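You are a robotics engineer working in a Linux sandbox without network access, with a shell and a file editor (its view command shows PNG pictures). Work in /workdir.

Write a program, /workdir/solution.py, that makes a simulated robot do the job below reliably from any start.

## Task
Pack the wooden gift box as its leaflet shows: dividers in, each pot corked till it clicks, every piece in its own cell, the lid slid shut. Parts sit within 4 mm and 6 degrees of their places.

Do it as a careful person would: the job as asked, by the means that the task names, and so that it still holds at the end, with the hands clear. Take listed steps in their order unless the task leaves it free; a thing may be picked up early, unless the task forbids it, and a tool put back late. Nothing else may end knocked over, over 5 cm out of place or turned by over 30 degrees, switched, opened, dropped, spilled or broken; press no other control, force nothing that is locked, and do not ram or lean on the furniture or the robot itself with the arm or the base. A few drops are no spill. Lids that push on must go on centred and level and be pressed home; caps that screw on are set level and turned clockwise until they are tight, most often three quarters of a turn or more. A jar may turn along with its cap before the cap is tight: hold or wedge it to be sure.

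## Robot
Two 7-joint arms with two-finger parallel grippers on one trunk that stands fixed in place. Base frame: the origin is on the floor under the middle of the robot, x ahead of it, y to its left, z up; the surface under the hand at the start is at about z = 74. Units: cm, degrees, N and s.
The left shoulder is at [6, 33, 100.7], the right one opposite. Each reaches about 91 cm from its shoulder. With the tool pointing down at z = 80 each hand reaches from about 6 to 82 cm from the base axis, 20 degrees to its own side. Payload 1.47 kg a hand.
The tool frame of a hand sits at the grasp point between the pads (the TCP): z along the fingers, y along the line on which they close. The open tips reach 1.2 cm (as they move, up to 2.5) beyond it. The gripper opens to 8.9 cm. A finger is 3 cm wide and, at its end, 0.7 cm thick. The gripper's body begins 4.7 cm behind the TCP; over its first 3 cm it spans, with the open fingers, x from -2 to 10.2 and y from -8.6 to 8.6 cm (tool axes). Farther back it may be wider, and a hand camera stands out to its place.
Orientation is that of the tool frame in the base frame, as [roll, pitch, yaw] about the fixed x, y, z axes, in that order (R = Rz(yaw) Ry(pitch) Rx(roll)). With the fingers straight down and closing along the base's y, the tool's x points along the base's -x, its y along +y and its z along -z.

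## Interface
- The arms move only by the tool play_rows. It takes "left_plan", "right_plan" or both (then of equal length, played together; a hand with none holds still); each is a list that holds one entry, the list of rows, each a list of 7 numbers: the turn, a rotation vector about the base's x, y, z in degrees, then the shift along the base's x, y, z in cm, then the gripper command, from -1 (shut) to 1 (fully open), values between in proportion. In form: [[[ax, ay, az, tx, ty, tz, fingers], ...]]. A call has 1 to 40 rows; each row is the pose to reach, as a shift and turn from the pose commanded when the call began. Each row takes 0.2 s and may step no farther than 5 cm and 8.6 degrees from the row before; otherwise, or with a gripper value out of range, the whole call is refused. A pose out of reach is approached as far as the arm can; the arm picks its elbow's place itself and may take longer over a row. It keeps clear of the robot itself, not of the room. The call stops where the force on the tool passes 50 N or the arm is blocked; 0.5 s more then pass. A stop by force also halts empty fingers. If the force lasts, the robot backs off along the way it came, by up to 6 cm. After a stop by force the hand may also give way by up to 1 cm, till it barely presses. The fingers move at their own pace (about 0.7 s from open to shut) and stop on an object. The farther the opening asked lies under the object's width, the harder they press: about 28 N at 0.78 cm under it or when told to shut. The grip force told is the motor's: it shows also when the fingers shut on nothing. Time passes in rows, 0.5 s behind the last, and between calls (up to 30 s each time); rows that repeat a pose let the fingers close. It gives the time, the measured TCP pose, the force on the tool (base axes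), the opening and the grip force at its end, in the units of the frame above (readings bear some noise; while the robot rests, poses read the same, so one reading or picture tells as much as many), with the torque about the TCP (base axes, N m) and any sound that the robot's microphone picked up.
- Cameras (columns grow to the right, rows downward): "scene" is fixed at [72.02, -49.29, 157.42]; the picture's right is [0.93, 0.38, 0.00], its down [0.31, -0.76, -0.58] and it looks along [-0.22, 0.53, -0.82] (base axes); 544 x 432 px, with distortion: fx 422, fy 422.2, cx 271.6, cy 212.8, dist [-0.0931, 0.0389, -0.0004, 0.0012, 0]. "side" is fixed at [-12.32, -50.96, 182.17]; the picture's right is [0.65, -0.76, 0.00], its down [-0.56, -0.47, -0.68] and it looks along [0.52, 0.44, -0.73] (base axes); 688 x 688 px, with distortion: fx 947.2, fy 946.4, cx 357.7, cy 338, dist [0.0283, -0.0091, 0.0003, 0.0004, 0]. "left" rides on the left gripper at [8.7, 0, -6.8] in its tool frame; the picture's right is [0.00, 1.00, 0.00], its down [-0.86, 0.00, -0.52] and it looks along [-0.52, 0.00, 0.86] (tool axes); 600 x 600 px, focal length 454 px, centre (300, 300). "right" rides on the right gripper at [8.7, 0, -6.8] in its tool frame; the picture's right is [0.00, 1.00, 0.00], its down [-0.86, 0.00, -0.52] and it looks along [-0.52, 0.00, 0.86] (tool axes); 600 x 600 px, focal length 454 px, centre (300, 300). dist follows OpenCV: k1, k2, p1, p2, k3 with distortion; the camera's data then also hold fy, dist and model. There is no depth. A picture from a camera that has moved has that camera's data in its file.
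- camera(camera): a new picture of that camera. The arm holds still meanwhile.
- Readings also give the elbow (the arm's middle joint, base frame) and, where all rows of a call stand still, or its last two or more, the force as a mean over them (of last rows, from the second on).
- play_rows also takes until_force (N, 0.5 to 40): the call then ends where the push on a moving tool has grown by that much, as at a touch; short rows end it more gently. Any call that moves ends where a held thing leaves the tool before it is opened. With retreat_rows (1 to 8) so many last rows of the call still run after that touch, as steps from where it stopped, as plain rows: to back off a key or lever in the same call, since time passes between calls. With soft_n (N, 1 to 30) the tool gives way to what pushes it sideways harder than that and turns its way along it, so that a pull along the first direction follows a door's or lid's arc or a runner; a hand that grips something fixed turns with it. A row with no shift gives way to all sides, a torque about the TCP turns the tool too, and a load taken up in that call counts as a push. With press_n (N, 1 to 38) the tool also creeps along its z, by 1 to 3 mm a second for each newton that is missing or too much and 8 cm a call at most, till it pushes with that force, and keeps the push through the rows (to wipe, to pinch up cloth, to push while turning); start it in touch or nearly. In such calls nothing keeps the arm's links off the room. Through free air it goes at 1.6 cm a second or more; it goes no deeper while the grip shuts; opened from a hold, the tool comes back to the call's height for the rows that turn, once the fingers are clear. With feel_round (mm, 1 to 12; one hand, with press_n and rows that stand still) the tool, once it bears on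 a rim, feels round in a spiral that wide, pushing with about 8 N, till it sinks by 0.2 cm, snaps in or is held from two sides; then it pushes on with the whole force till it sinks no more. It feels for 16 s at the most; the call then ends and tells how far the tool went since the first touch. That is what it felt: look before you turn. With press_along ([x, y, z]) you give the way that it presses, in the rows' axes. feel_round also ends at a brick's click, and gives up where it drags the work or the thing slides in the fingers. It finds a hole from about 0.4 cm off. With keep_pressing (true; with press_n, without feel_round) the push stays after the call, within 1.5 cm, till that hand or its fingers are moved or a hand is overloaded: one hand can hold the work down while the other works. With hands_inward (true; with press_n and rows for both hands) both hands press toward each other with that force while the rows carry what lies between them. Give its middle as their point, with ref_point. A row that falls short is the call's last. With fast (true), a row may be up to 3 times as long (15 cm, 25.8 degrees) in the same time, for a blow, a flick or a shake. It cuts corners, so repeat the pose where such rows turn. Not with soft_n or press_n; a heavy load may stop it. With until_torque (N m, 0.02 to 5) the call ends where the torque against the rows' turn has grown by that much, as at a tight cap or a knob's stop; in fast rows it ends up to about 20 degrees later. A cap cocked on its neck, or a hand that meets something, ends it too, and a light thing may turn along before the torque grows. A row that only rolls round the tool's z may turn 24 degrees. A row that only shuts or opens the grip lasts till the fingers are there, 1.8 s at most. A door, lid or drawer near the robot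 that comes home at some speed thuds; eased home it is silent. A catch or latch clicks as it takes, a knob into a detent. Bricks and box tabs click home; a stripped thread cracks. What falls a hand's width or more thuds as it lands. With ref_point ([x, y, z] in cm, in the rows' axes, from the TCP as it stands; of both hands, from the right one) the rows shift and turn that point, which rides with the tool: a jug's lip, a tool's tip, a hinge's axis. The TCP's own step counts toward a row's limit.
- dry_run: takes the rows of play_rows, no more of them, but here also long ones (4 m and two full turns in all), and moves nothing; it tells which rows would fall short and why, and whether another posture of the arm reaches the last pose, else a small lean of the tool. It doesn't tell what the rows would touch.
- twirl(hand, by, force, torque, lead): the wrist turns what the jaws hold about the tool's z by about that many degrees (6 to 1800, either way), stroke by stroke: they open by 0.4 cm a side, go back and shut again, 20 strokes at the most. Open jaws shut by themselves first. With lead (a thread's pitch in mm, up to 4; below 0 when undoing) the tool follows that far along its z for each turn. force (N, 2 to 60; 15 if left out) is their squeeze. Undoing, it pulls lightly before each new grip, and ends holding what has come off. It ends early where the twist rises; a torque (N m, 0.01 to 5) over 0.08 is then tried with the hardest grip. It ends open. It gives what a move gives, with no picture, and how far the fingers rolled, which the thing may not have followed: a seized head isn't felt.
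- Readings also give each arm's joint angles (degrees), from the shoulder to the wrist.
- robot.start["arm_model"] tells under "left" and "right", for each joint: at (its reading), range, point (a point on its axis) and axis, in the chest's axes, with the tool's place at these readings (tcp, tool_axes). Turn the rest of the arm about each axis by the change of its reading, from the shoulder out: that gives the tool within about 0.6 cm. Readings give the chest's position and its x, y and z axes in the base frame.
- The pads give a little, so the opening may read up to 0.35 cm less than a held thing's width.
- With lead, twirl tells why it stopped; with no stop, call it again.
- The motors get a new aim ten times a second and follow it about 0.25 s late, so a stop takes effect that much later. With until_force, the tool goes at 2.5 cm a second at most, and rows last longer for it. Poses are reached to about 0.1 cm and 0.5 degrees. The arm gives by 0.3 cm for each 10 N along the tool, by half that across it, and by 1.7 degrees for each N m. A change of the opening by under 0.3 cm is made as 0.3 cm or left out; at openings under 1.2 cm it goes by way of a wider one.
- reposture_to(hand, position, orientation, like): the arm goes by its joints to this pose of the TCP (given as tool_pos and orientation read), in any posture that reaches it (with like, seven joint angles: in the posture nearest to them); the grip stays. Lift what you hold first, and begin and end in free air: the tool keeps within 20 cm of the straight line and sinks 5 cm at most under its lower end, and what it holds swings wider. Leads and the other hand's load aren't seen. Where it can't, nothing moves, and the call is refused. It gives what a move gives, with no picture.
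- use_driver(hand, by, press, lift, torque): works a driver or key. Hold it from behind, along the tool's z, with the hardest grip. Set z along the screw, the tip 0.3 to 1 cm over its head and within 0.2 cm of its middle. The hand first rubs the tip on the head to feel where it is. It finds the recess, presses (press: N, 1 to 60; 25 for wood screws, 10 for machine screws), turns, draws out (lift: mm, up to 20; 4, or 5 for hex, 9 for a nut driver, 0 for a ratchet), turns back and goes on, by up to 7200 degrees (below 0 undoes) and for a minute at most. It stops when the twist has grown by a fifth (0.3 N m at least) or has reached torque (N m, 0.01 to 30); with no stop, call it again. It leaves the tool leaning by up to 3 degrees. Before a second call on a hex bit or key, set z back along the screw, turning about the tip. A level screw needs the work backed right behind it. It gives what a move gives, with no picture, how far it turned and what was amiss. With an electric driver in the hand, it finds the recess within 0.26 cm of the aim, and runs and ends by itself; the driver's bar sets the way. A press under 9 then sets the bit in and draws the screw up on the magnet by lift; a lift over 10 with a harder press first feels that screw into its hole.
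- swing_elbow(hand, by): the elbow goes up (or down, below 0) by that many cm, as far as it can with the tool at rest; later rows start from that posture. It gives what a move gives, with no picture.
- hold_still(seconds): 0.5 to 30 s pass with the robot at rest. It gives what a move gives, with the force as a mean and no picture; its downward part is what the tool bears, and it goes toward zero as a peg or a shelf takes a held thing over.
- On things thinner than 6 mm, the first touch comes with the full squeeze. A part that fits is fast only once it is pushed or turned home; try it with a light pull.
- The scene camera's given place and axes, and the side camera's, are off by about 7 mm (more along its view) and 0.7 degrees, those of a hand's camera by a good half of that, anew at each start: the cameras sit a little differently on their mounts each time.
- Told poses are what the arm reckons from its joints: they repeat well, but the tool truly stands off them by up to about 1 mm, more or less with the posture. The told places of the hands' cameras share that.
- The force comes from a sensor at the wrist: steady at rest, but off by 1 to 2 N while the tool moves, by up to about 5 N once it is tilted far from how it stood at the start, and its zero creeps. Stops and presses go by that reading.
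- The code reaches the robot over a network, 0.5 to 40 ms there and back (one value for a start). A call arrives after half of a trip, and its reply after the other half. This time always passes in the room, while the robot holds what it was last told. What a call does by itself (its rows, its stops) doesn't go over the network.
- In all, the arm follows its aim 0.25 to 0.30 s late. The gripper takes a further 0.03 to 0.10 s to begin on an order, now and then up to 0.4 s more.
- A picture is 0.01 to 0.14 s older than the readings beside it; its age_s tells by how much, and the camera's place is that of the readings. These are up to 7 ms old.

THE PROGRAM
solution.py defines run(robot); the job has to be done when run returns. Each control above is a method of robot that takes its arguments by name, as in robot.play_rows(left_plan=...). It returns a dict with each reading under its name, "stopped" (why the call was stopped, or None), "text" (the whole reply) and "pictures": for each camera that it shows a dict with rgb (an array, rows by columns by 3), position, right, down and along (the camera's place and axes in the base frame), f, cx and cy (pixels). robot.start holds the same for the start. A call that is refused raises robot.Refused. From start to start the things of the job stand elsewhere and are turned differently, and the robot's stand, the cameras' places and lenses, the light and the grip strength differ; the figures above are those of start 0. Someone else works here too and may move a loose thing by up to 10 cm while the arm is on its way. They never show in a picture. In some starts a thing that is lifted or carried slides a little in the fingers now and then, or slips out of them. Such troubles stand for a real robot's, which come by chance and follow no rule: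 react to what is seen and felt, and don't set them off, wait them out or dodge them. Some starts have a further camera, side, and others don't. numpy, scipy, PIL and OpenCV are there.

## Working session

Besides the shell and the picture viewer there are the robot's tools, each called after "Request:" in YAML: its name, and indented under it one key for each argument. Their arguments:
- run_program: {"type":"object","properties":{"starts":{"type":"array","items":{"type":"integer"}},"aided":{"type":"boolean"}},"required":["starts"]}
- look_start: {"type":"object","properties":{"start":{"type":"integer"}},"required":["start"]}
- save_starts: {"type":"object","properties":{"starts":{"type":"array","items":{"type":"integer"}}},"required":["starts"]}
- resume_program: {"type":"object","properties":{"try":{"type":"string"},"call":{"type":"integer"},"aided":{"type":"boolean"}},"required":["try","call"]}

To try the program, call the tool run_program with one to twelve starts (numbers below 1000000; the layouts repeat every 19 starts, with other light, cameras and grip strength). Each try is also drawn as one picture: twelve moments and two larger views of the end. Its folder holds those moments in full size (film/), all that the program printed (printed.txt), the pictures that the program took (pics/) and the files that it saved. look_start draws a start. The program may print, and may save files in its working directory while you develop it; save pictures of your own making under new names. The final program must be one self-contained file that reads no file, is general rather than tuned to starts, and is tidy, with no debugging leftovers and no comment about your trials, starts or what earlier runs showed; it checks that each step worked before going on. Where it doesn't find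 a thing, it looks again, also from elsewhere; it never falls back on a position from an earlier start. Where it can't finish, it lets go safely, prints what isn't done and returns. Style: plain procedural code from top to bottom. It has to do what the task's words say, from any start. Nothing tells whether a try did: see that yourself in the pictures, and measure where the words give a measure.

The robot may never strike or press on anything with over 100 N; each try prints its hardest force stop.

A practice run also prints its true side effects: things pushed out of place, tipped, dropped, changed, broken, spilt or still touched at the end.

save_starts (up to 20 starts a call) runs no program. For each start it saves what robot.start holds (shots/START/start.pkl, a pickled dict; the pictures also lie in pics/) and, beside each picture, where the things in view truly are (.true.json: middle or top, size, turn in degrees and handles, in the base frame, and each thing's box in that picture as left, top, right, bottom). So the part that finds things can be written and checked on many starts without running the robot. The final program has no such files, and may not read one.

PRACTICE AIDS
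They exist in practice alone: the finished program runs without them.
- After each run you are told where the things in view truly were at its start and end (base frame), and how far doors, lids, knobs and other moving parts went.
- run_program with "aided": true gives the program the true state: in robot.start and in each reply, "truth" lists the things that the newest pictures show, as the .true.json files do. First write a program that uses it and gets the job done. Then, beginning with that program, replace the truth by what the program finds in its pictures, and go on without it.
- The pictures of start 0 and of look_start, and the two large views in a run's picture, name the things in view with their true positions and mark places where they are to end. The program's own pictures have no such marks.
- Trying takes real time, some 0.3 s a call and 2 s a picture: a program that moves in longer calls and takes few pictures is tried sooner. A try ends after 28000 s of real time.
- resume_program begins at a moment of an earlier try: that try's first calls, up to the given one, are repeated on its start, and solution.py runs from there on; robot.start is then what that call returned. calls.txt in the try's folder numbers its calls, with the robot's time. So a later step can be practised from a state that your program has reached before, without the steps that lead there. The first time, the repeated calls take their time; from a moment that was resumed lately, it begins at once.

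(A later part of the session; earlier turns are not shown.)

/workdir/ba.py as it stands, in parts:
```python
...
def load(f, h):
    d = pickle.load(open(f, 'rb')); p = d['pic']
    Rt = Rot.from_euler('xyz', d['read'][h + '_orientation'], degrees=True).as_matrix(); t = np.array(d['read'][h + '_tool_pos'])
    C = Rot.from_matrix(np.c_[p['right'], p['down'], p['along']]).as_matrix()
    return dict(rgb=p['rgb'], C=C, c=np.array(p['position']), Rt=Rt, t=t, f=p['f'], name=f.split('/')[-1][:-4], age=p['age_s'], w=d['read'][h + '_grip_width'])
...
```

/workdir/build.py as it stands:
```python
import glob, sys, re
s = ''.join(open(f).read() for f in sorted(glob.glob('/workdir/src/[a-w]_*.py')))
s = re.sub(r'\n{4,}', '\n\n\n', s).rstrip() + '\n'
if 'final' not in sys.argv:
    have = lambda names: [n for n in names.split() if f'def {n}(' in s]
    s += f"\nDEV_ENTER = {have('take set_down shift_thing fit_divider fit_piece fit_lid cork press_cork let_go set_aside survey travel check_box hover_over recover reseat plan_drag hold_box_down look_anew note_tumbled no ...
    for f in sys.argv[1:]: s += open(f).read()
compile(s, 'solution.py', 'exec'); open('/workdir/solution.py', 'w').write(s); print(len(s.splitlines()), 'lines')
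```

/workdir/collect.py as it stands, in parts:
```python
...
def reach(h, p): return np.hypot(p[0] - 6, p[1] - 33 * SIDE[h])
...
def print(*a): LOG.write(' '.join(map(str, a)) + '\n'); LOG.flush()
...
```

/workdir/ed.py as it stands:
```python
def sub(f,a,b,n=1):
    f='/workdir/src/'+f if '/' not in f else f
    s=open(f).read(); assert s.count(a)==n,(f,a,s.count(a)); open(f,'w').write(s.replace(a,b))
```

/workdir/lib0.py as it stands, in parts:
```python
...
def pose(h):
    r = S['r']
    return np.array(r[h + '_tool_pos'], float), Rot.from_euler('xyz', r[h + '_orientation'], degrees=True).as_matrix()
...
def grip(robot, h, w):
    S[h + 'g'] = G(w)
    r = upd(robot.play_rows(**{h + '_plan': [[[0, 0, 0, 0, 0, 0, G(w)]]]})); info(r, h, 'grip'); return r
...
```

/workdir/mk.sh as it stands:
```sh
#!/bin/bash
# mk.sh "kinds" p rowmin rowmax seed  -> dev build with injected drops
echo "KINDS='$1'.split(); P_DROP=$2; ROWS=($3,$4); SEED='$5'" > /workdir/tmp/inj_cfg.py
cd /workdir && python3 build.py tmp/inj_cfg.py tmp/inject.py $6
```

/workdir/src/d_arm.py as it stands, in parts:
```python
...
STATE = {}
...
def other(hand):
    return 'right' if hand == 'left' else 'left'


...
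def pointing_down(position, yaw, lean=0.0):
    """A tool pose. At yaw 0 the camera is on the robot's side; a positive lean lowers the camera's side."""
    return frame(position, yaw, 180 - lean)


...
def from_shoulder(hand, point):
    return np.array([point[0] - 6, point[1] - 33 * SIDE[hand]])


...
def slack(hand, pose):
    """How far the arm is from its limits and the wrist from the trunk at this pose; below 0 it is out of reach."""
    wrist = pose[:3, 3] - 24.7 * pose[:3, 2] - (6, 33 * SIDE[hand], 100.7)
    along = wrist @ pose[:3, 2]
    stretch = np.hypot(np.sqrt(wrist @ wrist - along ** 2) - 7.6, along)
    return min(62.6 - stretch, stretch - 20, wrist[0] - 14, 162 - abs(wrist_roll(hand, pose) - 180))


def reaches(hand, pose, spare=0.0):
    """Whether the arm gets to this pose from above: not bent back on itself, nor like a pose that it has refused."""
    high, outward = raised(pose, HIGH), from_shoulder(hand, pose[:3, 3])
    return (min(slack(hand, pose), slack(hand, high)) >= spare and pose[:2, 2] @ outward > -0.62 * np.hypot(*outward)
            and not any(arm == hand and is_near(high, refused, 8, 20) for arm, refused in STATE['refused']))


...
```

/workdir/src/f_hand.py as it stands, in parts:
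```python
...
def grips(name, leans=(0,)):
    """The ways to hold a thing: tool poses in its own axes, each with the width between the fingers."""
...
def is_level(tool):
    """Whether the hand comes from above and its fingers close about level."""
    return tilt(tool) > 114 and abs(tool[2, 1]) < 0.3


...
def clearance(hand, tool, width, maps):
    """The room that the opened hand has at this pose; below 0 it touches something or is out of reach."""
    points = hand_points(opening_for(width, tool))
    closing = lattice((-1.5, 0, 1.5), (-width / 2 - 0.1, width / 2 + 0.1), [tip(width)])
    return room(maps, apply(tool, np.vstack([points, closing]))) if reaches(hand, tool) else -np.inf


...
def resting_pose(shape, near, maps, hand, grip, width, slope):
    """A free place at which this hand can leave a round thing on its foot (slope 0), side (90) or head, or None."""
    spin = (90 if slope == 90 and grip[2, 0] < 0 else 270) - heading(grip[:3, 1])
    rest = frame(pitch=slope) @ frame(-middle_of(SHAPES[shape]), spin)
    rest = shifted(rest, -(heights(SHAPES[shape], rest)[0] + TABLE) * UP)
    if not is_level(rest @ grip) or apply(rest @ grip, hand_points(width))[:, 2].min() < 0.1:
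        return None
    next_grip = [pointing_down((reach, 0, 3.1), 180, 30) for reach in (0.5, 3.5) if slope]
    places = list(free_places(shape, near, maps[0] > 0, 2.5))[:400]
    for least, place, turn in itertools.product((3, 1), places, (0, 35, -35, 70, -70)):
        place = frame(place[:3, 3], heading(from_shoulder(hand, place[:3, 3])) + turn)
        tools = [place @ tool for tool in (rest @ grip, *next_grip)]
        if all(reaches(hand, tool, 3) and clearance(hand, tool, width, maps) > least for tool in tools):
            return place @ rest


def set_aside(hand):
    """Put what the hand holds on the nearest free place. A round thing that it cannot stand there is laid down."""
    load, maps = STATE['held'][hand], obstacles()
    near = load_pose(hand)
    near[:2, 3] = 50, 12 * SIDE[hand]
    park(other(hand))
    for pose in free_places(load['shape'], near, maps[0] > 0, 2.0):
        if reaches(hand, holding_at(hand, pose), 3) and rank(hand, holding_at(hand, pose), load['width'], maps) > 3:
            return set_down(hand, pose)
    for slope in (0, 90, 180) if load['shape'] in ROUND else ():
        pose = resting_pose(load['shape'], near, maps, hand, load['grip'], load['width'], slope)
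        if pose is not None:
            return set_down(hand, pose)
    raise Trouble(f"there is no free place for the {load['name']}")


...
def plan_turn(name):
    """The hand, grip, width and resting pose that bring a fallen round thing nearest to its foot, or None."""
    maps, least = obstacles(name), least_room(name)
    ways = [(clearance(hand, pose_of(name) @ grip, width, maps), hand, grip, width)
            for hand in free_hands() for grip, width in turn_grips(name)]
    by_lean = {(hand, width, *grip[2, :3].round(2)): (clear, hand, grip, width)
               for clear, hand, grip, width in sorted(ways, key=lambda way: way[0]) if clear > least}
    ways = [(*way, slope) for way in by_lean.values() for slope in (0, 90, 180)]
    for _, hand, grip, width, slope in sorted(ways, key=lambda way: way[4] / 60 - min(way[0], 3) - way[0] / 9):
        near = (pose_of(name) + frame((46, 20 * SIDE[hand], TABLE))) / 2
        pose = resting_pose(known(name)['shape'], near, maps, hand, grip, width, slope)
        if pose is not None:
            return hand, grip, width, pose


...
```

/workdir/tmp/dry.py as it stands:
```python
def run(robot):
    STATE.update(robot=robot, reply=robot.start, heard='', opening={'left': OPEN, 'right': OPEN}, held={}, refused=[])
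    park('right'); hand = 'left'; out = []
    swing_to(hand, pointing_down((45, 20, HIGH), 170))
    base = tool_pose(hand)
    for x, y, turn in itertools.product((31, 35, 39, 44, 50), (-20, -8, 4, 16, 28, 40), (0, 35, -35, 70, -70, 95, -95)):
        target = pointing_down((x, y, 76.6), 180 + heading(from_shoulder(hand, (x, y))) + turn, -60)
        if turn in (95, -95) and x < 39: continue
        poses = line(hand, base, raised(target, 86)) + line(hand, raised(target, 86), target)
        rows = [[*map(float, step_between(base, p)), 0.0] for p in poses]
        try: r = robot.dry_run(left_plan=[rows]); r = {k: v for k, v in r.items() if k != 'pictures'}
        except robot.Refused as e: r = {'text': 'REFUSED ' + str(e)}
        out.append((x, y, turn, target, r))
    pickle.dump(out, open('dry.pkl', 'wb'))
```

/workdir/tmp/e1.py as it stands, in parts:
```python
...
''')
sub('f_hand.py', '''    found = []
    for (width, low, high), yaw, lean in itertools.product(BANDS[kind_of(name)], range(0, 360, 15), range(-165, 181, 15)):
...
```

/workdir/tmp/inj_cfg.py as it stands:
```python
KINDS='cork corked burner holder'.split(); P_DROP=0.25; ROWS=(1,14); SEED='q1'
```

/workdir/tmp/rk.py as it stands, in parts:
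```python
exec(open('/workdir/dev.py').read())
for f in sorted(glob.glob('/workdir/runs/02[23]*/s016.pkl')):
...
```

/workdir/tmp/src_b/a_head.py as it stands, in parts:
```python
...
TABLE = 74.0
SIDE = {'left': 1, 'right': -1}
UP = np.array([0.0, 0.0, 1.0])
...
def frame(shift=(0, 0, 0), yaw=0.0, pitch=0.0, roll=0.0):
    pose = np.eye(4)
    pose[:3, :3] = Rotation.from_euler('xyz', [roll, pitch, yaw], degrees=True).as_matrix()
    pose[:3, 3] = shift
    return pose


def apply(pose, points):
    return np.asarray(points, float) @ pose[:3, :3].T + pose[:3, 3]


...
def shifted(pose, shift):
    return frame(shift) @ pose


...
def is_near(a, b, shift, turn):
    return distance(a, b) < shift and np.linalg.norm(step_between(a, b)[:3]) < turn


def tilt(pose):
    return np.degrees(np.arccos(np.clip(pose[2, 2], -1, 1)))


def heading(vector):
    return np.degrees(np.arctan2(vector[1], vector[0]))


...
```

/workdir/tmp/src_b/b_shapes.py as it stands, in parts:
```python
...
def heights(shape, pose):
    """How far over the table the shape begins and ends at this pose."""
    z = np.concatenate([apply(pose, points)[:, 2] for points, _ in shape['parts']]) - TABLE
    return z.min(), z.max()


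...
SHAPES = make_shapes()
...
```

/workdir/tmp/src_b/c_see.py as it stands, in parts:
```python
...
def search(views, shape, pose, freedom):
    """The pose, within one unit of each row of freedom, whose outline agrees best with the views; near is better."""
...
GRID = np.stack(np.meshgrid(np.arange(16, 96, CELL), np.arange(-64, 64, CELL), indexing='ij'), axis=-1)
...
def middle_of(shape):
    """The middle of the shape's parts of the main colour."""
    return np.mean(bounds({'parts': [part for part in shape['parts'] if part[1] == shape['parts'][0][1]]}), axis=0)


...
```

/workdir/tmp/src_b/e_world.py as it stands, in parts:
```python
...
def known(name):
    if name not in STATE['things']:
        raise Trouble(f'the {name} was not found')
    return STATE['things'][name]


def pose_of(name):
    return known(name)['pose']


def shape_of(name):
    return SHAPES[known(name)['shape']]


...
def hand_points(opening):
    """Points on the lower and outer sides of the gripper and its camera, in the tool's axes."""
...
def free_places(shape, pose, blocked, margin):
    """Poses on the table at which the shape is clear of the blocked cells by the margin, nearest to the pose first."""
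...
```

```bash
cd /workdir && cat > /tmp/a.py <<'E'
exec(open('/workdir/dev.py').read())
import re, collections
out = pickle.load(open('/workdir/runs/028_start335/dry.pkl','rb'))
print(list(out[0][4]))
C = collections.Counter(re.sub(r'-?[\d.]+', 'N', o[4]['text'])[:330] for o in out)
for t, n in C.most_common(7): print(n, t)
E
python3 /tmp/a.py
```

```text
['stopped', 'text', 'every row is in reach', 'truth']
168 every row is in reach
3 left hand would fall short: row N, N, N, N, N (row N: the arm would meet the robot's body; short by N cm and N degrees; no clear posture reaches the last pose from here; it does with the tool turned by [N, N, N] degrees about the base axes)
3 left hand would fall short: row N, N (row N: joint N at its end (N is at the shoulder); short by N cm and N degrees; another posture of the arm reaches the last pose)
2 left hand would fall short: row N, N, N, N (row N: the arm is stretched; short by N cm and N degrees; no clear posture reaches the last pose from here; it does with the tool turned by [N, N, N] degrees about the base axes)
1 left hand would fall short: row N, N, N, N, N (row N: the arm would meet the other arm; short by N cm and N degrees; no clear posture reaches the last pose from here; it does with the tool turned by [N, N, N] degrees about the base axes)
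1 left hand would fall short: row N, N, N, N, N, N (row N: the arm would meet the robot's body; short by N cm and N degrees; no clear posture reaches the last pose from here; it does with the tool turned by [N, N, N] degrees about the base axes)
1 left hand would fall short: row N, N, N, N, N, N, N (row N: joint N at its end (N is at the shoulder); short by N cm and N degrees; no clear posture reaches the last pose from here; it does with the tool turned by [N, N, N] degrees about the base axes)
```

```bash
cd /workdir && cat > /tmp/a.py <<'E'
exec(open('/workdir/dev.py').read())
import re, collections
out = pickle.load(open('/workdir/runs/028_start335/dry.pkl','rb'))
ok = []
for x, y, turn, t, r in out:
    w = t[:3,3] - 24.7*t[:3,2]; v = w - (6,33,100.7); al = v @ t[:3,2]; st = np.hypot(np.sqrt(v@v-al**2)-7.6, al)
    if r['text'].startswith('every'): ok.append((*w[:2], st))
    else: print(x, y, turn, w[:2].round(), round(st), re.search(r'\(row \d+: (.*?);', r['text']).group(1)[:40], re.search(r'short by [\d.]+', r['text']).group(0))
ok = np.array(ok)
for lo in range(-30, 60, 10):
    m = (ok[:,1] >= lo) & (ok[:,1] < lo+10)
    if m.any(): print('wrist y', lo, 'min x ok', ok[m,0].min().round(1), 'min stretch', ok[m,2].min().round(1))
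E
python3 /tmp/a.py
```

```text
31 -20 70 [ 10. -22.] 49 the arm would meet the other arm short by 1.6
31 16 0 [13. 28.] 14 the arm would meet the robot's body short by 0.9
31 28 0 [10. 32.] 9 the arm would meet the robot's body short by 0.4
31 28 35 [11. 19.] 12 joint 4 at its end (1 is at the shoulder short by 0.8
31 28 -35 [16. 43.] 12 joint 4 at its end (1 is at the shoulder short by 0.6
31 40 0 [10. 34.] 10 the arm would meet the robot's body short by 0.6
31 40 35 [17. 23.] 12 joint 4 at its end (1 is at the shoulder short by 1.3
31 40 -35 [11. 47.] 12 the arm would meet the robot's body short by 2.3
35 -20 70 [ 14. -23.] 50 the arm would meet the other arm short by 1.2
35 16 0 [17. 27.] 17 joint 5 at its end (1 is at the shoulder short by 3.0
35 28 0 [14. 32.] 13 the arm would meet the robot's body short by 0.6
35 40 0 [14. 35.] 13 the arm would meet the robot's body short by 1.8
39 -20 70 [ 18. -24.] 52 the arm would meet the other arm short by 2.4
39 -20 95 [ 22. -33.] 61 the arm would meet the other arm short by 1.2
39 28 0 [18. 31.] 17 joint 5 at its end (1 is at the shoulder short by 3.2
39 40 0 [18. 36.] 17 joint 5 at its end (1 is at the shoulder short by 3.0
50 -20 95 [ 35. -35.] 67 the arm is stretched short by 1.2
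50 -20 -95 [68. -8.] 67 the arm is stretched short by 1.0
wrist y -30 min x ok 23.4 min stretch 52.4
wrist y -20 min x ok 10.0 min stretch 39.3
wrist y -10 min x ok 11.0 min stretch 31.2
wrist y 0 min x ok 10.3 min stretch 20.8
wrist y 10 min x ok 9.6 min stretch 14.1
wrist y 20 min x ok 17.0 min stretch 14.4
wrist y 30 min x ok 22.8 min stretch 14.6
wrist y 40 min x ok 15.1 min stretch 14.1
wrist y 50 min x ok 18.5 min stretch 22.4
```

```bash
cd /workdir && grep -E " \. (26[6-9]|27[0-6]) " runs/023_start321/log.txt | sed -e 's/  */ /g' -e 's/ w .* j / j /'; cat > /tmp/a.py <<'E'
exec(open('/workdir/dev.py').read())
out = pickle.load(open('/workdir/runs/028_start335/dry.pkl','rb'))
L=[]
for x, y, turn, t, r in out:
    w = t[:3,3] - 24.7*t[:3,2]; L.append((round(np.hypot(w[0]-6,w[1]+33),1), r['text'][:5]))
print(sorted(L)[:12])
print([j['range'] for j in pickle.load(open('/workdir/shots/0/start.pkl','rb'))['arm_model']['left']['joints']] if 0 else '')
E
python3 /tmp/a.py
```

```text
 452.3 . 266 repo l [36.41 -5.37 90.95 y52.9 t29.9] j [-8, -26, -53] 
 458.3 . 267 play l 23 {'until_force': 12} [36.34 -5.51 80.45 y52.4 t29.9] j [-7, -28, -47] 
 460.4 . 268 play l 8 {'until_force': 6.0} [37.54 -3.98 77.02 y53.0 t30.0] j [-8, -30, -46] 
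 461.6 . 269 play l 1 [37.53 -4.00 77.04 y53.0 t30.0] j [-8, -30, -46] 
 467.1 . 270 play l 24 [34.88 -10.28 86.19 y-227.3 t21.5] j [-14, -6, 15] 
 470.4 . 271 play l 15 [33.10 -14.38 86.11 y-174.7 t55.8] j [-43, -54, 125] 
 472.4 . 272 play l 16 {'until_force': 12} [33.05 -14.47 84.75 y-173.6 t56.3] j [-61, -32, 114] 
 473.2 . 273 play l 13 {'until_force': 12} [33.06 -14.46 84.77 y-173.7 t56.2] j [-61, -32, 114] 
 473.9 . 274 play l 13 {'until_force': 12} [33.05 -14.47 84.77 y-173.7 t56.2] j [-61, -32, 114] 
 474.7 . 275 play l 5 [33.05 -14.47 84.77 y-173.6 t56.3] j [-61, -32, 114] 
 475.4 . 276 play l 4 [33.05 -14.47 84.77 y-173.7 t56.2] j [-61, -32, 114] 
[(np.float64(11.6), 'left '), (np.float64(12.5), 'left '), (np.float64(14.8), 'left '), (np.float64(15.9), 'left '), (np.float64(18.8), 'every'), (np.float64(20.3), 'every'), (np.float64(21.1), 'every'), (np.float64(21.2), 'every'), (np.float64(21.8), 'every'), (np.float64(22.1), 'every'), (np.float64(24.5), 'every'), (np.float64(24.5), 'every')]
```

```bash
cd /workdir && cat > /tmp/e.py <<'E'
exec(open('/workdir/ed.py').read())
sub('d_arm.py', '''    """How far the arm is from its limits and the wrist from the trunk at this pose; below 0 it is out of reach."""
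    wrist = pose[:3, 3] - 24.7 * pose[:3, 2] - (6, 33 * SIDE[hand], 100.7)
''', '''    """How far the arm is from its limits and from the other shoulder at this pose; below 0 it is out of reach."""
    wrist = pose[:3, 3] - 24.7 * pose[:3, 2]
    apart = np.linalg.norm(from_shoulder(other(hand), wrist))
    wrist -= (6, 33 * SIDE[hand], 100.7)
''')
sub('d_arm.py', "wrist[0] - 14, 162", "apart - 21, 162")
sub('d_arm.py', "is_near(high, refused, 8, 20)", "is_near(high, refused, 12, 20)")
sub('f_hand.py', "(0, 35, -35, 70, -70))", "(0, 35, -35, 70, -70, 95, -95))")
E
python3 /tmp/e.py; cat > tmp/flip.py <<'E'
exec(open('/workdir/dev.py').read())
import collections, copy
rng = np.random.default_rng(int(sys.argv[1])); C = collections.Counter()
for f in sorted(glob.glob('/workdir/runs/02[23]_start3*/s016.pkl'))[int(sys.argv[1]) % 2::2]:
    S = pickle.load(open(f, 'rb'))
    for name in [f'cork {rng.integers(1,5)}', str(rng.choice(['burner', 'match holder', 'red pot']))]:
        STATE.update(copy.deepcopy(S)); STATE.update(refused=[], missed=None)
        if name == 'red pot': STATE['things'][name]['shape'] = 'red corked'
        sh = shape_of(name); p = frame(pose_of(name)[:3, 3], rng.uniform(0, 360), 180 if 'cork' in name else 90) @ frame(-middle_of(sh)); STATE['things'][name]['pose'] = shifted(p, -heights(sh, p)[0] * UP)
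        seq = []; t = time.time()
        for _ in range(5):
            if tilt(pose_of(name)) < 1: break
            plan = plan_turn(name)
            if not plan: seq.append('none'); break
            STATE['things'][name]['pose'] = plan[3]; seq.append(round(tilt(plan[3])))
        C[name[:4], tuple(seq)] += 1
        if seq[-1] != 0 or time.time() - t > 20: print(f[-21:], name, seq, round(time.time() - t))
print(C)
E
(timeout 500 python3 tmp/flip.py 0 & timeout 500 python3 tmp/flip.py 1; wait)
```

```text
Counter({('cork', (90, 0)): 12, ('red ', (0,)): 4, ('matc', (0,)): 3, ('burn', (0,)): 3, ('burn', (90, 0)): 1, ('red ', (90, 0)): 1})
023_start317/s016.pkl cork 3 [180, 180, 180, 180, 180] 7
Counter({('cork', (90, 0)): 9, ('burn', (0,)): 4, ('matc', (0,)): 3, ('red ', (0,)): 2, ('red ', (90, 0)): 1, ('cork', (180, 90, 0)): 1, ('burn', (90, 0)): 1, ('cork', (180, 180, 180, 180, 180)): 1})
```

```bash
cd /workdir && cat > /tmp/a.py <<'E'
exec(open('/workdir/dev.py').read())
STATE.update(pickle.load(open('/workdir/runs/023_start317/s016.pkl','rb'))); name='cork 3'
print({n: t['pose'][:2,3].round() for n,t in STATE['things'].items()}, 'edge', GRID[np.argmax(STATE['clutter'][:,200]!=np.float32(0.01)),0,0])
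sh = shape_of(name); p = frame(pose_of(name)[:3, 3], 20, 180) @ frame(-middle_of(sh)); STATE['things'][name]['pose'] = shifted(p, -heights(sh, p)[0] * UP)
_r = resting_pose
def resting_pose(shape, near, maps, hand, grip, width, slope):
    t=time.time(); r=_r(shape, near, maps, hand, grip, width, slope)
    if time.time()-t>.01: print('  ', hand, round(tilt(grip)), grip[2,0].round(2), slope, None if r is None else r[:2,3])
    return r
for _ in range(3):
    plan = plan_turn(name); STATE['things'][name]['pose'] = plan[3]; print('--')
E
python3 /tmp/a.py
```

```text
{'box': array([67., -5.]), 'stand': array([66., 11.]), 'long divider': array([66., 14.]), 'first short divider': array([66., 11.]), 'second short divider': array([66.,  7.]), 'lid': array([ 70., -35.]), 'red pot': array([48.,  5.]), 'green pot': array([45., 15.]), 'burner': array([52., -6.]), 'match holder': array([ 48., -19.]), 'yellow pot': array([ 55., -35.]), 'purple pot': array([ 55., -27.]), 'cork 1': array([ 54., -13.]), 'cork 2': array([ 48., -34.]), 'cork 3': array([ 65., -22.]), 'cork 4': array([ 49., -41.])} edge 39.999999999999915
   right 30 0.5 90 None
   right 60 -0.87 90 None
   right 0 0.0 180 [ 62.4 -20.8]
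--
   right 30 0.5 90 None
   right 30 0.5 180 [ 62.4 -20.8]
--
   right 30 0.5 90 None
   right 30 0.5 180 [ 62.4 -20.8]
--
```

```bash
cd /workdir && cat > /tmp/e.py <<'E'
exec(open('/workdir/ed.py').read())
sub('f_hand.py', '''    places = list(free_places(shape, near, maps[0] > 0, 2.5))[:400]
''', '''    places = [place for place in free_places(shape, near, maps[0] > 0, 2.5)
              if slope < 180 or np.linalg.norm(from_shoulder(other(hand), place[:3, 3])) < 64][:400]
''')
sub('f_hand.py', '''side (90) or head, or None."""
''', '''side (90) or head, or None.

    Turning a thing off its head takes the most room, so it is left where either hand can go on.
    """
''')
E
python3 /tmp/e.py; python3 /tmp/a.py | tail -n +2;  (timeout 500 python3 tmp/flip.py 2 & timeout 500 python3 tmp/flip.py 3; wait)
```

```text
   right 30 0.5 90 None
   right 60 -0.87 90 None
   right 0 0.0 180 [ 44.8 -12.8]
--
   right 60 -0.87 90 None
   left 60 -0.87 90 None
   right 30 0.5 90 None
   left 30 0.5 90 None
   right 60 -0.87 180 None
   left 60 -0.87 180 None
   left 15 0.26 180 [44.8 -1.6]
--
   right 60 -0.87 90 None
   left 60 -0.87 90 None
   left 30 0.5 90 None
   right 30 0.5 90 None
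   right 60 -0.87 180 None
   left 60 -0.87 180 None
   left 45 -0.71 180 [44.8 -1.6]
--
022_start305/s016.pkl cork 4 [180, 180, 180, 180, 180] 23
Counter({('cork', (90, 0)): 10, ('burn', (0,)): 5, ('matc', (0,)): 5, ('cork', (180, 180, 180, 180, 180)): 1, ('cork', (180, 90, 0)): 1, ('red ', (0,)): 1, ('red ', (90, 0)): 1})
022_start306/s016.pkl cork 3 [180, 180, 180, 180, 180] 22
023_start317/s016.pkl cork 1 [180, 180, 180, 180, 180] 12
Counter({('cork', (90, 0)): 8, ('matc', (0,)): 4, ('red ', (0,)): 4, ('burn', (0,)): 2, ('cork', (180, 180, 180, 180, 180)): 2, ('cork', (180, 90, 0)): 1, ('red ', (90, 0)): 1})
```

```bash
cd /workdir && cat > /tmp/e.py <<'E'
exec(open('/workdir/ed.py').read())
s = open('/workdir/src/f_hand.py').read()
a, b = s.index('def resting_pose'), s.index('def set_aside')
s = s[:a] + '''def resting_pose(shape, near, maps, hand, grip, width, slope, next_grips=()):
    """A place at which this hand can leave a round thing on its foot (slope 0), side (90) or head (180), or None.

    The hand must also have room there for the next grips.
    """
    spin = (90 if slope == 90 and grip[2, 0] < 0 else 270) - heading(grip[:3, 1])
    rest = frame(pitch=slope) @ frame(-middle_of(SHAPES[shape]), spin)
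    rest = shifted(rest, -(heights(SHAPES[shape], rest)[0] + TABLE) * UP)
    if not is_level(rest @ grip) or apply(rest @ grip, hand_points(width))[:, 2].min() < 0.1:
        return None
    places = list(free_places(shape, near, maps[0] > 0, 2.5))[:400]
    for least, place, turn in itertools.product((3, 1), places, (0, 35, -35, 70, -70, 100, -100, 145, -145)):
        place = frame(place[:3, 3], heading(from_shoulder(hand, place[:3, 3])) + turn)
        tools = [place @ tool for tool in (rest @ grip, *next_grips)]
        if all(reaches(hand, tool, 3) and clearance(hand, tool, width, maps) > least for tool in tools):
            return place @ rest


''' + s[b:]
a, b = s.index('    ways = [(*way, slope) for way'), s.index('        if pose is not None:\n            return hand, grip')
s = s[:a] + '''    leaning = [pointing_down((reach, 0, 3.1), 180, 30) for reach in (0.5, 3.5)]
    stages = ((0, 0, ()), (1.5, 90, leaning), (2.5, 90, ()), (3, 180, leaning))
    ways = [(cost - min(clear, 3) - clear / 9, *way, *stage) for clear, *way in by_lean.values()
            for cost, *stage in stages]
    for _, hand, grip, width, slope, next_grips in sorted(ways, key=lambda way: way[0]):
        near = (pose_of(name) + frame((46, 20 * SIDE[hand], TABLE))) / 2
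        pose = resting_pose(known(name)['shape'], near, maps, hand, grip, width, slope, next_grips)
''' + s[b:]
open('/workdir/src/f_hand.py', 'w').write(s)
E
python3 /tmp/e.py; (timeout 500 python3 tmp/flip.py 2 & timeout 500 python3 tmp/flip.py 3; wait;  timeout 500 python3 tmp/flip.py 4 & timeout 500 python3 tmp/flip.py 1; wait)
```

```text
Counter({('cork', (90, 0)): 10, ('burn', (0,)): 5, ('matc', (0,)): 5, ('cork', (90, 90, 0)): 1, ('cork', (180, 90, 0)): 1, ('red ', (0,)): 1, ('red ', (90, 0)): 1})
Counter({('cork', (90, 0)): 7, ('matc', (0,)): 4, ('red ', (0,)): 4, ('burn', (0,)): 2, ('cork', (90, 90, 0)): 2, ('cork', (180, 90, 0)): 1, ('red ', (90, 0)): 1, ('cork', (180, 90, 90, 0)): 1})
Counter({('cork', (90, 0)): 9, ('matc', (0,)): 3, ('matc', (90, 0)): 3, ('red ', (90, 0)): 2, ('burn', (0,)): 2, ('red ', (0,)): 2, ('cork', (180, 90, 0)): 2, ('cork', (90, 90, 0)): 1})
Counter({('cork', (90, 0)): 9, ('burn', (0,)): 4, ('matc', (0,)): 3, ('red ', (0,)): 2, ('red ', (90, 0)): 1, ('cork', (180, 90, 0)): 1, ('burn', (90, 0)): 1, ('cork', (90, 90, 0)): 1})
```

```bash
cd /workdir && awk 'length>120' src/[a-w]*.py; ./mk.sh "cork corked burner holder" 0.25 1 14 q1
```

```text
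2148 lines
```

Request:
run_program:
  starts: [331,335,338,339,340,341,342,343]
  aided: true

```text
start 331: the program ran to its end; ended at 801 s after 463 calls; force stops 0; side effects: none; picture: runs/029_start331/film.png
truly, at the start (base frame, cm): gift box middle [64.2, 11.8, 77.7], turned -92.0 degrees; long divider middle [61.5, 34.1, 76.1], turned 0.0 degrees; short divider middle [61.5, 30.5, 76.1], turned 0.0 degrees; short divider middle [61.5, 26.9, 76.1], turned 0.0 degrees; red pot middle [40.0, 14.3, 76.2], turned -64.0 degrees; green pot middle [49.1, 33.4, 76.2], turned 17.0 degrees; purple pot middle [44.8, 24.7, 76.2], turned 127.0 degrees; yellow pot middle [53.2, 5.9, 76.2], turned 115.0 degrees; brass burner middle [45.2, -0.3, 76.8], turned 148.0 degrees; match holder middle [52.2, 26.4, 76.8], turned -20.0 degrees; sliding lid middle [62.3, -7.8, 75.0], turned 22.0 degrees; cork middle [39.0, -0.5, 75.0], turned 100.0 degrees; cork middle [41.6, -15.5, 75.0], turned -2.0 degrees; cork middle [47.0, -11.4, 75.0], turned 88.0 degrees; cork middle [39.7, -10.0, 75.0], turned -43.0 degrees; sandal packet middle [48.5, 45.5, 75.1], turned -87.0 degrees
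truly, at the end (base frame, cm): gift box middle [60.3, 12.3, 77.7], turned -92.0 degrees; long divider middle [60.3, 12.3, 76.3], turned -92.0 degrees; short divider middle [60.5, 14.9, 76.3], turned -2.0 degrees; red pot middle [63.1, 17.4, 76.8], turned 24.0 degrees; green pot middle [62.7, 6.8, 76.8], turned 84.0 degrees; purple pot middle [57.4, 7.1, 76.8], turned -143.0 degrees; yellow pot middle [58.0, 17.6, 76.8], turned 122.0 degrees; brass burner middle [57.6, 12.4, 77.4], turned 86.0 degrees; match holder middle [63.0, 12.1, 77.4], turned -5.0 degrees; sliding lid middle [60.3, 12.0, 81.6], turned -92.0 degrees; cork middle [63.1, 17.4, 79.4], turned 97.0 degrees; cork middle [57.4, 7.1, 79.4], turned 128.0 degrees; cork middle [58.0, 17.6, 79.4], turned -155.0 degrees; cork middle [62.7, 6.8, 79.4], turned 14.0 degrees; filling plate middle [42.0, -57.0, 74.5], turned -90.0 degrees; mailer right front ear middle [41.2, 60.5, 74.1], turned to -0.0 degrees (shut 90.0, open 0.0)
truly, parts that move: mailer right front ear turns from 90 (shut) to 0 (open) degrees: -0 at the start, -0 to -0 on the way, -0 at the end
Looking again: the match holder slipped out of the fingers.
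The box is packed and shut.
VERDICT ok worst 0.19

start 335: the program ran to its end; ended at 794 s after 453 calls; force stops 0; side effects: none; picture: runs/029_start335/film.png
truly, at the start (base frame, cm): gift box middle [66.9, 2.9, 77.7], turned -177.0 degrees; long divider middle [61.5, 29.1, 76.1], turned 0.0 degrees; short divider middle [61.5, 25.5, 76.1], turned 0.0 degrees; short divider middle [61.5, 21.9, 76.1], turned 0.0 degrees; red pot middle [44.8, 4.8, 76.2], turned -176.0 degrees; green pot middle [48.6, 27.7, 76.2], turned 46.0 degrees; purple pot middle [51.6, 17.4, 76.2], turned -55.0 degrees; yellow pot middle [40.1, 32.5, 76.2], turned 163.0 degrees; brass burner middle [47.3, -11.2, 76.8], turned 116.0 degrees; match holder middle [42.0, -25.7, 76.8], turned 110.0 degrees; sliding lid middle [61.0, -19.7, 75.0], turned -101.0 degrees; cork middle [36.8, 4.7, 75.0], turned -100.0 degrees; cork middle [49.5, -2.8, 75.0], turned -40.0 degrees; cork middle [53.2, 8.4, 75.0], turned -145.0 degrees; cork middle [40.9, -10.5, 75.0], turned -100.0 degrees; pin tamper middle [62.5, -36.0, 77.5], turned 0.0 degrees
truly, at the end (base frame, cm): gift box middle [62.0, 4.0, 77.7], turned -117.0 degrees; long divider middle [62.0, 4.1, 76.3], turned -117.0 degrees; short divider middle [63.2, 6.4, 76.3], turned -27.0 degrees; short divider middle [60.7, 1.7, 76.3], turned -27.0 degrees; red pot middle [44.8, 4.7, 76.2], turned -177.0 degrees; green pot middle [48.6, 27.7, 76.2], turned 46.0 degrees; purple pot middle [51.6, 17.4, 76.2], turned -55.0 degrees; yellow pot middle [40.1, 32.5, 76.2], turned 163.0 degrees; brass burner middle [47.3, -11.2, 76.8], turned 116.0 degrees; match holder middle [42.0, -25.7, 76.8], turned 110.0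 degrees; sliding lid middle [61.0, -19.7, 75.0], turned -101.0 degrees; cork middle [44.8, 4.7, 78.8], turned -179.0 degrees; cork middle [48.6, 27.7, 78.8], turned 17.0 degrees; cork middle [53.2, 8.4, 75.0], turned -145.0 degrees; cork middle [40.9, -10.5, 75.0], turned -100.0 degrees; mould half middle [42.3, -40.0, 76.3], turned -90.0 degrees
truly, parts that move: mailer right inner wall turns from 90 (shut) to 0 (open) degrees: 0 at the start, 0 to 0 on the way, 0 at the end
Looking again: the cork 1 slipped out of the fingers.
Looking again: the cork 2 is not where it was.
Looking again: the cork 2 is not where it was.
Looking again: the cork 2 is not where it was.
Looking again: the cork 2 is not where it was.
Not done: red pot, green pot, burner, match holder, yellow pot, purple pot, lid.
VERDICT BAD sliding lid [21.37  9.87 -6.65] tilt 0; brass burner [20.22 -3.55 -0.6 ] tilt 0; match holder [35.54 -6.99 -0.6 ] tilt 0 (11) worst 36.23

start 338: the program ran to its end; ended at 954 s after 496 calls; force stops 0; side effects: none; picture: runs/029_start338/film.png
truly, at the start (base frame, cm): gift box middle [63.4, 2.1, 77.7], turned -98.0 degrees; long divider middle [61.5, 24.1, 76.1], turned 0.0 degrees; short divider middle [61.5, 20.5, 76.1], turned 0.0 degrees; short divider middle [61.5, 16.9, 76.1], turned 0.0 degrees; red pot middle [43.6, 8.4, 76.2], turned 60.0 degrees; green pot middle [40.3, 16.2, 76.2], turned -154.0 degrees; purple pot middle [47.4, 17.4, 76.2], turned 97.0 degrees; yellow pot middle [51.8, 9.8, 76.2], turned -75.0 degrees; brass burner middle [45.8, -28.9, 76.8], turned 21.0 degrees; match holder middle [44.3, -13.4, 76.8], turned -60.0 degrees; sliding lid middle [66.2, -25.9, 75.0], turned 40.0 degrees; cork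 middle [40.7, -1.3, 75.0], turned 94.0 degrees; cork middle [39.5, -23.2, 75.0], turned 19.0 degrees; cork middle [51.6, 1.8, 75.0], turned 154.0 degrees; cork middle [49.5, -6.0, 75.0], turned 141.0 degrees; mould half middle [42.3, -45.0, 76.3], turned -90.0 degrees
truly, at the end (base frame, cm): gift box middle [63.7, 2.6, 77.7], turned -98.0 degrees; long divider middle [63.7, 2.6, 76.3], turned 82.0 degrees; short divider middle [64.1, 5.2, 76.3], turned -8.0 degrees; short divider middle [63.3, 0.0, 76.3], turned -8.0 degrees; red pot middle [67.1, 7.4, 76.8], turned 141.0 degrees; green pot middle [65.7, -3.0, 76.8], turned -154.0 degrees; purple pot middle [60.4, -2.4, 76.8], turned 180.0 degrees; yellow pot middle [61.9, 8.2, 76.8], turned -29.0 degrees; brass burner middle [61.2, 2.9, 77.4], turned 92.0 degrees; match holder middle [66.4, 2.2, 77.4], turned -118.0 degrees; sliding lid middle [63.7, 2.4, 81.6], turned -98.0 degrees; cork middle [67.1, 7.4, 79.4], turned -154.0 degrees; cork middle [60.4, -2.4, 79.4], turned 102.0 degrees; cork middle [65.7, -3.0, 79.4], turned -16.0 degrees; cork middle [61.9, 8.2, 79.4], turned -73.0 degrees; mould half middle [42.3, -45.0, 76.3], turned -90.0 degrees
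truly, parts that move: mailer right front ear turns from 90 (shut) to 0 (open) degrees: -0 at the start, -0 to -0 on the way, -0 at the end
Looking again: the burner slipped out of the fingers.
The box is packed and shut.
VERDICT ok worst 0.14

start 339: the program ran to its end; ended at 794 s after 428 calls; force stops 0; side effects: none; picture: runs/029_start339/film.png
truly, at the start (base frame, cm): gift box middle [65.0, 4.4, 77.7], turned -127.0 degrees; long divider middle [66.5, 24.1, 76.1], turned 0.0 degrees; short divider middle [66.5, 20.5, 76.1], turned 0.0 degrees; short divider middle [66.5, 16.9, 76.1], turned 0.0 degrees; red pot middle [49.7, 14.1, 76.2], turned -107.0 degrees; green pot middle [53.3, 26.4, 76.2], turned -62.0 degrees; purple pot middle [43.3, 29.6, 76.2], turned -130.0 degrees; yellow pot middle [50.1, 0.1, 76.2], turned 47.0 degrees; brass burner middle [52.4, -11.3, 76.8], turned -80.0 degrees; match holder middle [52.0, -22.7, 76.8], turned -11.0 degrees; sliding lid middle [70.6, -26.6, 75.0], turned 149.0 degrees; cork middle [51.2, -34.6, 75.0], turned 19.0 degrees; cork middle [41.6, -8.4, 75.0], turned -170.0 degrees; cork middle [49.3, 7.1, 75.0], turned -141.0 degrees; cork middle [45.0, -15.2, 75.0], turned -160.0 degrees; sandal packet middle [53.5, 35.5, 75.1], turned -87.0 degrees
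truly, at the end (base frame, cm): gift box middle [60.7, 0.6, 77.7], turned -127.0 degrees; long divider middle [60.7, 0.5, 76.3], turned -127.0 degrees; short divider middle [62.3, 2.6, 76.3], turned -37.0 degrees; red pot middle [66.1, 3.1, 76.8], turned -54.0 degrees; yellow pot middle [61.8, 6.3, 76.8], turned 69.0 degrees; brass burner middle [58.7, 2.0, 77.4], turned 3.0 degrees; match holder middle [62.9, -1.1, 77.4], turned 12.0 degrees; sliding lid middle [60.5, 0.3, 81.6], turned -127.0 degrees; cork middle [59.7, -5.3, 79.4], turned -84.0 degrees; cork middle [66.1, 3.1, 79.4], turned 62.0 degrees; cork middle [61.8, 6.3, 79.4], turned 171.0 degrees; mould half middle [47.3, -45.0, 76.3], turned -90.0 degrees; mailer right front ear middle [46.2, 50.5, 74.1], turned to -0.0 degrees (shut 90.0, open 0.0); mailer front wall middle [46.0, 61.0, 74.1], turned to 0.0 degrees (shut 90.0, open 0.0); mould half middle [53.8, -45.0, 76.3], turned -90.0 degrees; mailer right outer wall middle [53.5, 50.0, 74.1], turned to -0.0 degrees (shut 90.0, open 0.0)
truly, parts that move: mailer right front ear turns from 90 (shut) to 0 (open) degrees: -0 at the start, -0 to -0 on the way, -0 at the end; mailer front wall turns from 90 (shut) to 0 (open) degrees: 0 at the start, 0 to 0 on the way, 0 at the end; mailer right outer wall turns from 90 (shut) to 0 (open) degrees: -0 at the start, -0 to -0 on the way, -0 at the end
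The box is packed and shut.
VERDICT ok worst 0.23

start 340: the program ran to its end; ended at 1206 s after 671 calls; force stops 0; side effects: none; picture: runs/029_start340/film.png
truly, at the start (base frame, cm): gift box middle [55.5, 13.3, 77.7], turned 82.0 degrees; long divider middle [56.5, 34.1, 76.1], turned 0.0 degrees; short divider middle [56.5, 30.5, 76.1], turned 0.0 degrees; short divider middle [56.5, 26.9, 76.1], turned 0.0 degrees; red pot middle [44.1, 33.5, 76.2], turned -107.0 degrees; green pot middle [67.2, 24.8, 76.2], turned -88.0 degrees; purple pot middle [34.5, 28.5, 76.2], turned -92.0 degrees; yellow pot middle [42.4, 17.3, 76.2], turned 0.0 degrees; brass burner middle [42.9, -24.4, 76.8], turned -163.0 degrees; match holder middle [35.0, -6.1, 76.8], turned 113.0 degrees; sliding lid middle [57.9, -10.1, 75.0], turned -121.0 degrees; cork middle [39.2, 4.7, 75.0], turned 80.0 degrees; cork middle [43.1, -15.5, 75.0], turned 63.0 degrees; cork middle [33.2, 8.4, 75.0], turned 20.0 degrees; cork middle [44.7, -0.5, 75.0], turned -51.0 degrees; sandal packet middle [43.5, 45.5, 75.1], turned -87.0 degrees
truly, at the end (base frame, cm): gift box middle [55.5, 13.0, 77.7], turned 81.0 degrees; long divider middle [55.6, 13.0, 76.3], turned 81.0 degrees; short divider middle [55.2, 10.4, 76.3], turned -9.0 degrees; short divider middle [56.0, 15.6, 76.3], turned -9.0 degrees; red pot middle [52.2, 8.3, 76.8], turned -48.0 degrees; green pot middle [53.8, 18.7, 76.8], turned -87.0 degrees; purple pot middle [58.9, 17.9, 76.8], turned -136.0 degrees; yellow pot middle [57.3, 7.4, 76.8], turned 81.0 degrees; brass burner middle [58.3, 12.7, 77.4], turned -58.0 degrees; match holder middle [52.9, 13.3, 77.4], turned -125.0 degrees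; sliding lid middle [55.6, 13.2, 81.6], turned 81.0 degrees; cork middle [53.8, 18.7, 79.4], turned -162.0 degrees; cork middle [57.3, 7.4, 79.4], turned -137.0 degrees; cork middle [52.2, 8.3, 79.4], turned 19.0 degrees; cork middle [58.9, 17.9, 79.4], turned 8.0 degrees; filling plate middle [37.0, -57.0, 74.5], turned -90.0 degrees
Looking again: the cork 2 is not where it was.
Looking again: the cork 3 slipped out of the fingers.
Looking again: the burner slipped out of the fingers.
Looking again: the purple pot slipped out of the fingers.
The box is packed and shut.
VERDICT ok worst 0.22

start 341: the program ran to its end; ended at 1245 s after 693 calls; force stops 0; side effects: none; picture: runs/029_start341/film.png
truly, at the start (base frame, cm): gift box middle [61.4, 17.5, 77.7], turned 2.0 degrees; long divider middle [61.5, 34.1, 76.1], turned 0.0 degrees; short divider middle [61.5, 30.5, 76.1], turned 0.0 degrees; short divider middle [61.5, 26.9, 76.1], turned 0.0 degrees; red pot middle [54.9, 5.5, 76.2], turned 51.0 degrees; green pot middle [48.3, 32.1, 76.2], turned 50.0 degrees; purple pot middle [44.4, 21.8, 76.2], turned -165.0 degrees; yellow pot middle [47.2, 11.1, 76.2], turned 55.0 degrees; brass burner middle [49.3, -5.7, 76.8], turned 7.0 degrees; match holder middle [71.0, 3.8, 76.8], turned -78.0 degrees; sliding lid middle [62.7, -15.8, 75.0], turned 10.0 degrees; cork middle [47.3, -22.6, 75.0], turned 24.0 degrees; cork middle [62.2, 4.0, 75.0], turned -111.0 degrees; cork middle [41.1, -20.8, 75.0], turned -56.0 degrees; cork middle [43.1, -4.0, 75.0], turned -35.0 degrees; sandal packet middle [48.5, 45.5, 75.1], turned -87.0 degrees
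truly, at the end (base frame, cm): gift box middle [60.0, 13.9, 77.7], turned 73.0 degrees; long divider middle [60.0, 13.9, 76.3], turned 73.0 degrees; short divider middle [59.2, 11.4, 76.3], turned 163.0 degrees; short divider middle [60.7, 16.4, 76.3], turned 163.0 degrees; red pot middle [55.7, 9.6, 76.8], turned 100.0 degrees; green pot middle [59.1, 19.7, 76.8], turned 48.0 degrees; purple pot middle [64.0, 18.3, 76.8], turned -175.0 degrees; yellow pot middle [61.0, 8.1, 76.8], turned 67.0 degrees; brass burner middle [62.7, 13.2, 77.4], turned 111.0 degrees; match holder middle [57.5, 14.7, 77.4], turned -5.0 degrees; sliding lid middle [60.0, 14.1, 81.6], turned 73.0 degrees; cork middle [64.0, 18.3, 79.4], turned 62.0 degrees; cork middle [55.7, 9.6, 79.4], turned -91.0 degrees; cork middle [61.0, 8.1, 79.4], turned -25.0 degrees; cork middle [59.1, 19.7, 79.4], turned -9.0 degrees; filling plate middle [42.0, -57.0, 74.5], turned -90.0 degrees
truly, parts that move: mailer right front ear turns from 90 (shut) to 0 (open) degrees: -0 at the start, -0 to -0 on the way, -0 at the end
Looking again: the cork 3 slipped out of the fingers.
Looking again: the red pot slipped out of the fingers.
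Looking again: the green pot slipped out of the fingers.
Looking again: the purple pot slipped out of the fingers.
The box is packed and shut.
VERDICT ok worst 0.22

start 342: the program ran to its end; ended at 1131 s after 628 calls; force stops 0; side effects: none; picture: runs/029_start342/film.png
truly, at the start (base frame, cm): gift box middle [65.6, 8.0, 77.7], turned -81.0 degrees; long divider middle [61.5, 34.1, 76.1], turned 0.0 degrees; short divider middle [61.5, 30.5, 76.1], turned 0.0 degrees; short divider middle [61.5, 26.9, 76.1], turned 0.0 degrees; red pot middle [41.0, 29.0, 76.2], turned -111.0 degrees; green pot middle [40.1, 39.1, 76.2], turned 76.0 degrees; purple pot middle [48.8, 5.8, 76.2], turned -20.0 degrees; yellow pot middle [71.2, 23.2, 76.2], turned -39.0 degrees; brass burner middle [47.3, 19.6, 76.8], turned 104.0 degrees; match holder middle [49.2, -9.2, 76.8], turned -80.0 degrees; sliding lid middle [64.7, -15.7, 75.0], turned -63.0 degrees; cork middle [36.3, 10.9, 75.0], turned 9.0 degrees; cork middle [52.6, -3.3, 75.0], turned -170.0 degrees; cork middle [47.7, -15.2, 75.0], turned 53.0 degrees; cork middle [37.2, -3.3, 75.0], turned 59.0 degrees; pin tamper middle [62.5, -31.0, 77.5], turned 0.0 degrees
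truly, at the end (base frame, cm): gift box middle [62.0, 8.5, 77.7], turned -81.0 degrees; long divider middle [62.0, 8.5, 76.3], turned -81.0 degrees; short divider middle [61.6, 11.1, 76.3], turned 9.0 degrees; short divider middle [62.4, 5.8, 76.3], turned 9.0 degrees; red pot middle [63.9, 14.1, 76.8], turned -139.0 degrees; green pot middle [65.7, 3.5, 76.8], turned 44.0 degrees; purple pot middle [60.3, 2.8, 76.8], turned -102.0 degrees; yellow pot middle [58.6, 13.3, 76.8], turned -24.0 degrees; brass burner middle [59.4, 8.0, 77.4], turned 23.0 degrees; match holder middle [64.7, 8.8, 77.4], turned -108.0 degrees; sliding lid middle [62.0, 8.2, 81.6], turned -81.0 degrees; cork middle [63.9, 14.1, 79.4], turned 73.0 degrees; cork middle [58.6, 13.3, 79.4], turned -34.0 degrees; cork middle [60.3, 2.8, 79.4], turned 1.0 degrees; cork middle [65.7, 3.5, 79.4], turned 0.0 degrees; filling plate middle [42.0, -57.0, 74.5], turned -90.0 degrees
truly, parts that move: mailer right front ear turns from 90 (shut) to 0 (open) degrees: -0 at the start, -0 to -0 on the way, -0 at the end
Looking again: the cork 4 slipped out of the fingers.
Looking again: the red pot slipped out of the fingers.
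Looking again: the match holder slipped out of the fingers.
The box is packed and shut.
VERDICT ok worst 0.31

start 343: the program ran to its end; ended at 764 s after 413 calls; force stops 0; side effects: none; picture: runs/029_start343/film.png
truly, at the start (base frame, cm): gift box middle [61.1, 7.9, 77.7], turned 29.0 degrees; long divider middle [56.5, 29.1, 76.1], turned 0.0 degrees; short divider middle [56.5, 25.5, 76.1], turned 0.0 degrees; short divider middle [56.5, 21.9, 76.1], turned 0.0 degrees; red pot middle [40.6, 5.8, 76.2], turned -132.0 degrees; green pot middle [42.5, 26.6, 76.2], turned 169.0 degrees; purple pot middle [43.5, 16.2, 76.2], turned -122.0 degrees; yellow pot middle [45.0, -2.9, 76.2], turned -174.0 degrees; brass burner middle [50.1, -29.3, 76.8], turned -87.0 degrees; match holder middle [41.5, -11.9, 76.8], turned -5.0 degrees; sliding lid middle [56.5, -15.3, 75.0], turned -90.0 degrees; cork middle [68.3, -5.6, 75.0], turned 169.0 degrees; cork middle [33.7, 2.3, 75.0], turned 146.0 degrees; cork middle [44.7, -20.5, 75.0], turned 86.0 degrees; cork middle [34.3, -19.3, 75.0], turned -36.0 degrees; sandal packet middle [43.5, 40.5, 75.1], turned -87.0 degrees
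truly, at the end (base frame, cm): gift box middle [59.9, 8.0, 77.7], turned 66.0 degrees; long divider middle [59.9, 8.1, 76.3], turned 66.0 degrees; short divider middle [58.8, 5.6, 76.3], turned -24.0 degrees; short divider middle [61.0, 10.5, 76.3], turned -24.0 degrees; red pot middle [55.3, 4.5, 76.8], turned -129.0 degrees; purple pot middle [64.6, 11.9, 76.8], turned -54.0 degrees; yellow pot middle [60.2, 2.2, 76.8], turned -78.0 degrees; brass burner middle [62.5, 6.9, 77.4], turned -42.0 degrees; match holder middle [57.7, 9.2, 77.4], turned 100.0 degrees; sliding lid middle [60.0, 8.2, 81.6], turned 66.0 degrees; cork middle [64.6, 11.9, 79.4], turned -6.0 degrees; cork middle [55.3, 4.5, 79.4], turned 58.0 degrees; cork middle [60.2, 2.2, 79.4], turned -178.0 degrees; cork middle [59.7, 14.0, 79.4], turned -51.0 degrees; mould half middle [37.3, -40.0, 76.3], turned -90.0 degrees; mailer right front ear middle [36.2, 55.5, 74.1], turned to -0.0 degrees (shut 90.0, open 0.0)
truly, parts that move: mailer right front ear turns from 90 (shut) to 0 (open) degrees: -0 at the start, -0 to -0 on the way, -0 at the end
The box is packed and shut.
VERDICT ok worst 0.26
```

```bash
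cd /workdir; grep -B5 "TROUBLE the cork 2 is not" runs/029_start335/log.txt runs/029_start340/log.txt | grep -e pic -e fit -e travel | sed -e 's/  */ /g' | cut -c1-200
```

```text
runs/029_start335/log.txt- 562.3 pic 63 left
runs/029_start335/log.txt- 562.3 fit ['cork'] ([53.28 8.57 74.00 y0.0 t0.0] 0.00) moved [0. 0. 0. 0.] err [0.08 0.17 0.04] 145.0
runs/029_start335/log.txt- 637.5 pic 77 left
runs/029_start335/log.txt- 637.5 fit ['cork'] ([53.28 8.55 74.00 y-152.2 t0.0] 0.00) moved [0. 0. 0. 0.] err [0.08 0.15 0.04] -7.2
runs/029_start335/log.txt- 712.7 pic 91 left
runs/029_start335/log.txt- 712.7 fit ['cork'] ([53.25 8.54 74.00 y-77.8 t0.0] 0.00) moved [0. 0. 0. 0.] err [0.05 0.14 0.04] 67.2
runs/029_start335/log.txt- 786.6 pic 105 left
runs/029_start335/log.txt- 786.6 fit ['cork'] ([53.29 8.54 74.00 y-229.7 t0.0] 0.00) moved [0. 0. 0. 0.] err [0.09 0.14 0.04] -84.7
runs/029_start340/log.txt- 296.3 pic 33 left
runs/029_start340/log.txt- 296.3 fit ['cork'] ([44.62 -0.49 74.00 y0.0 t0.0] 0.03) moved [ 0. -0.13 -0. 0. ] err [ 5.42 -5.19 0.04] -80.0
```

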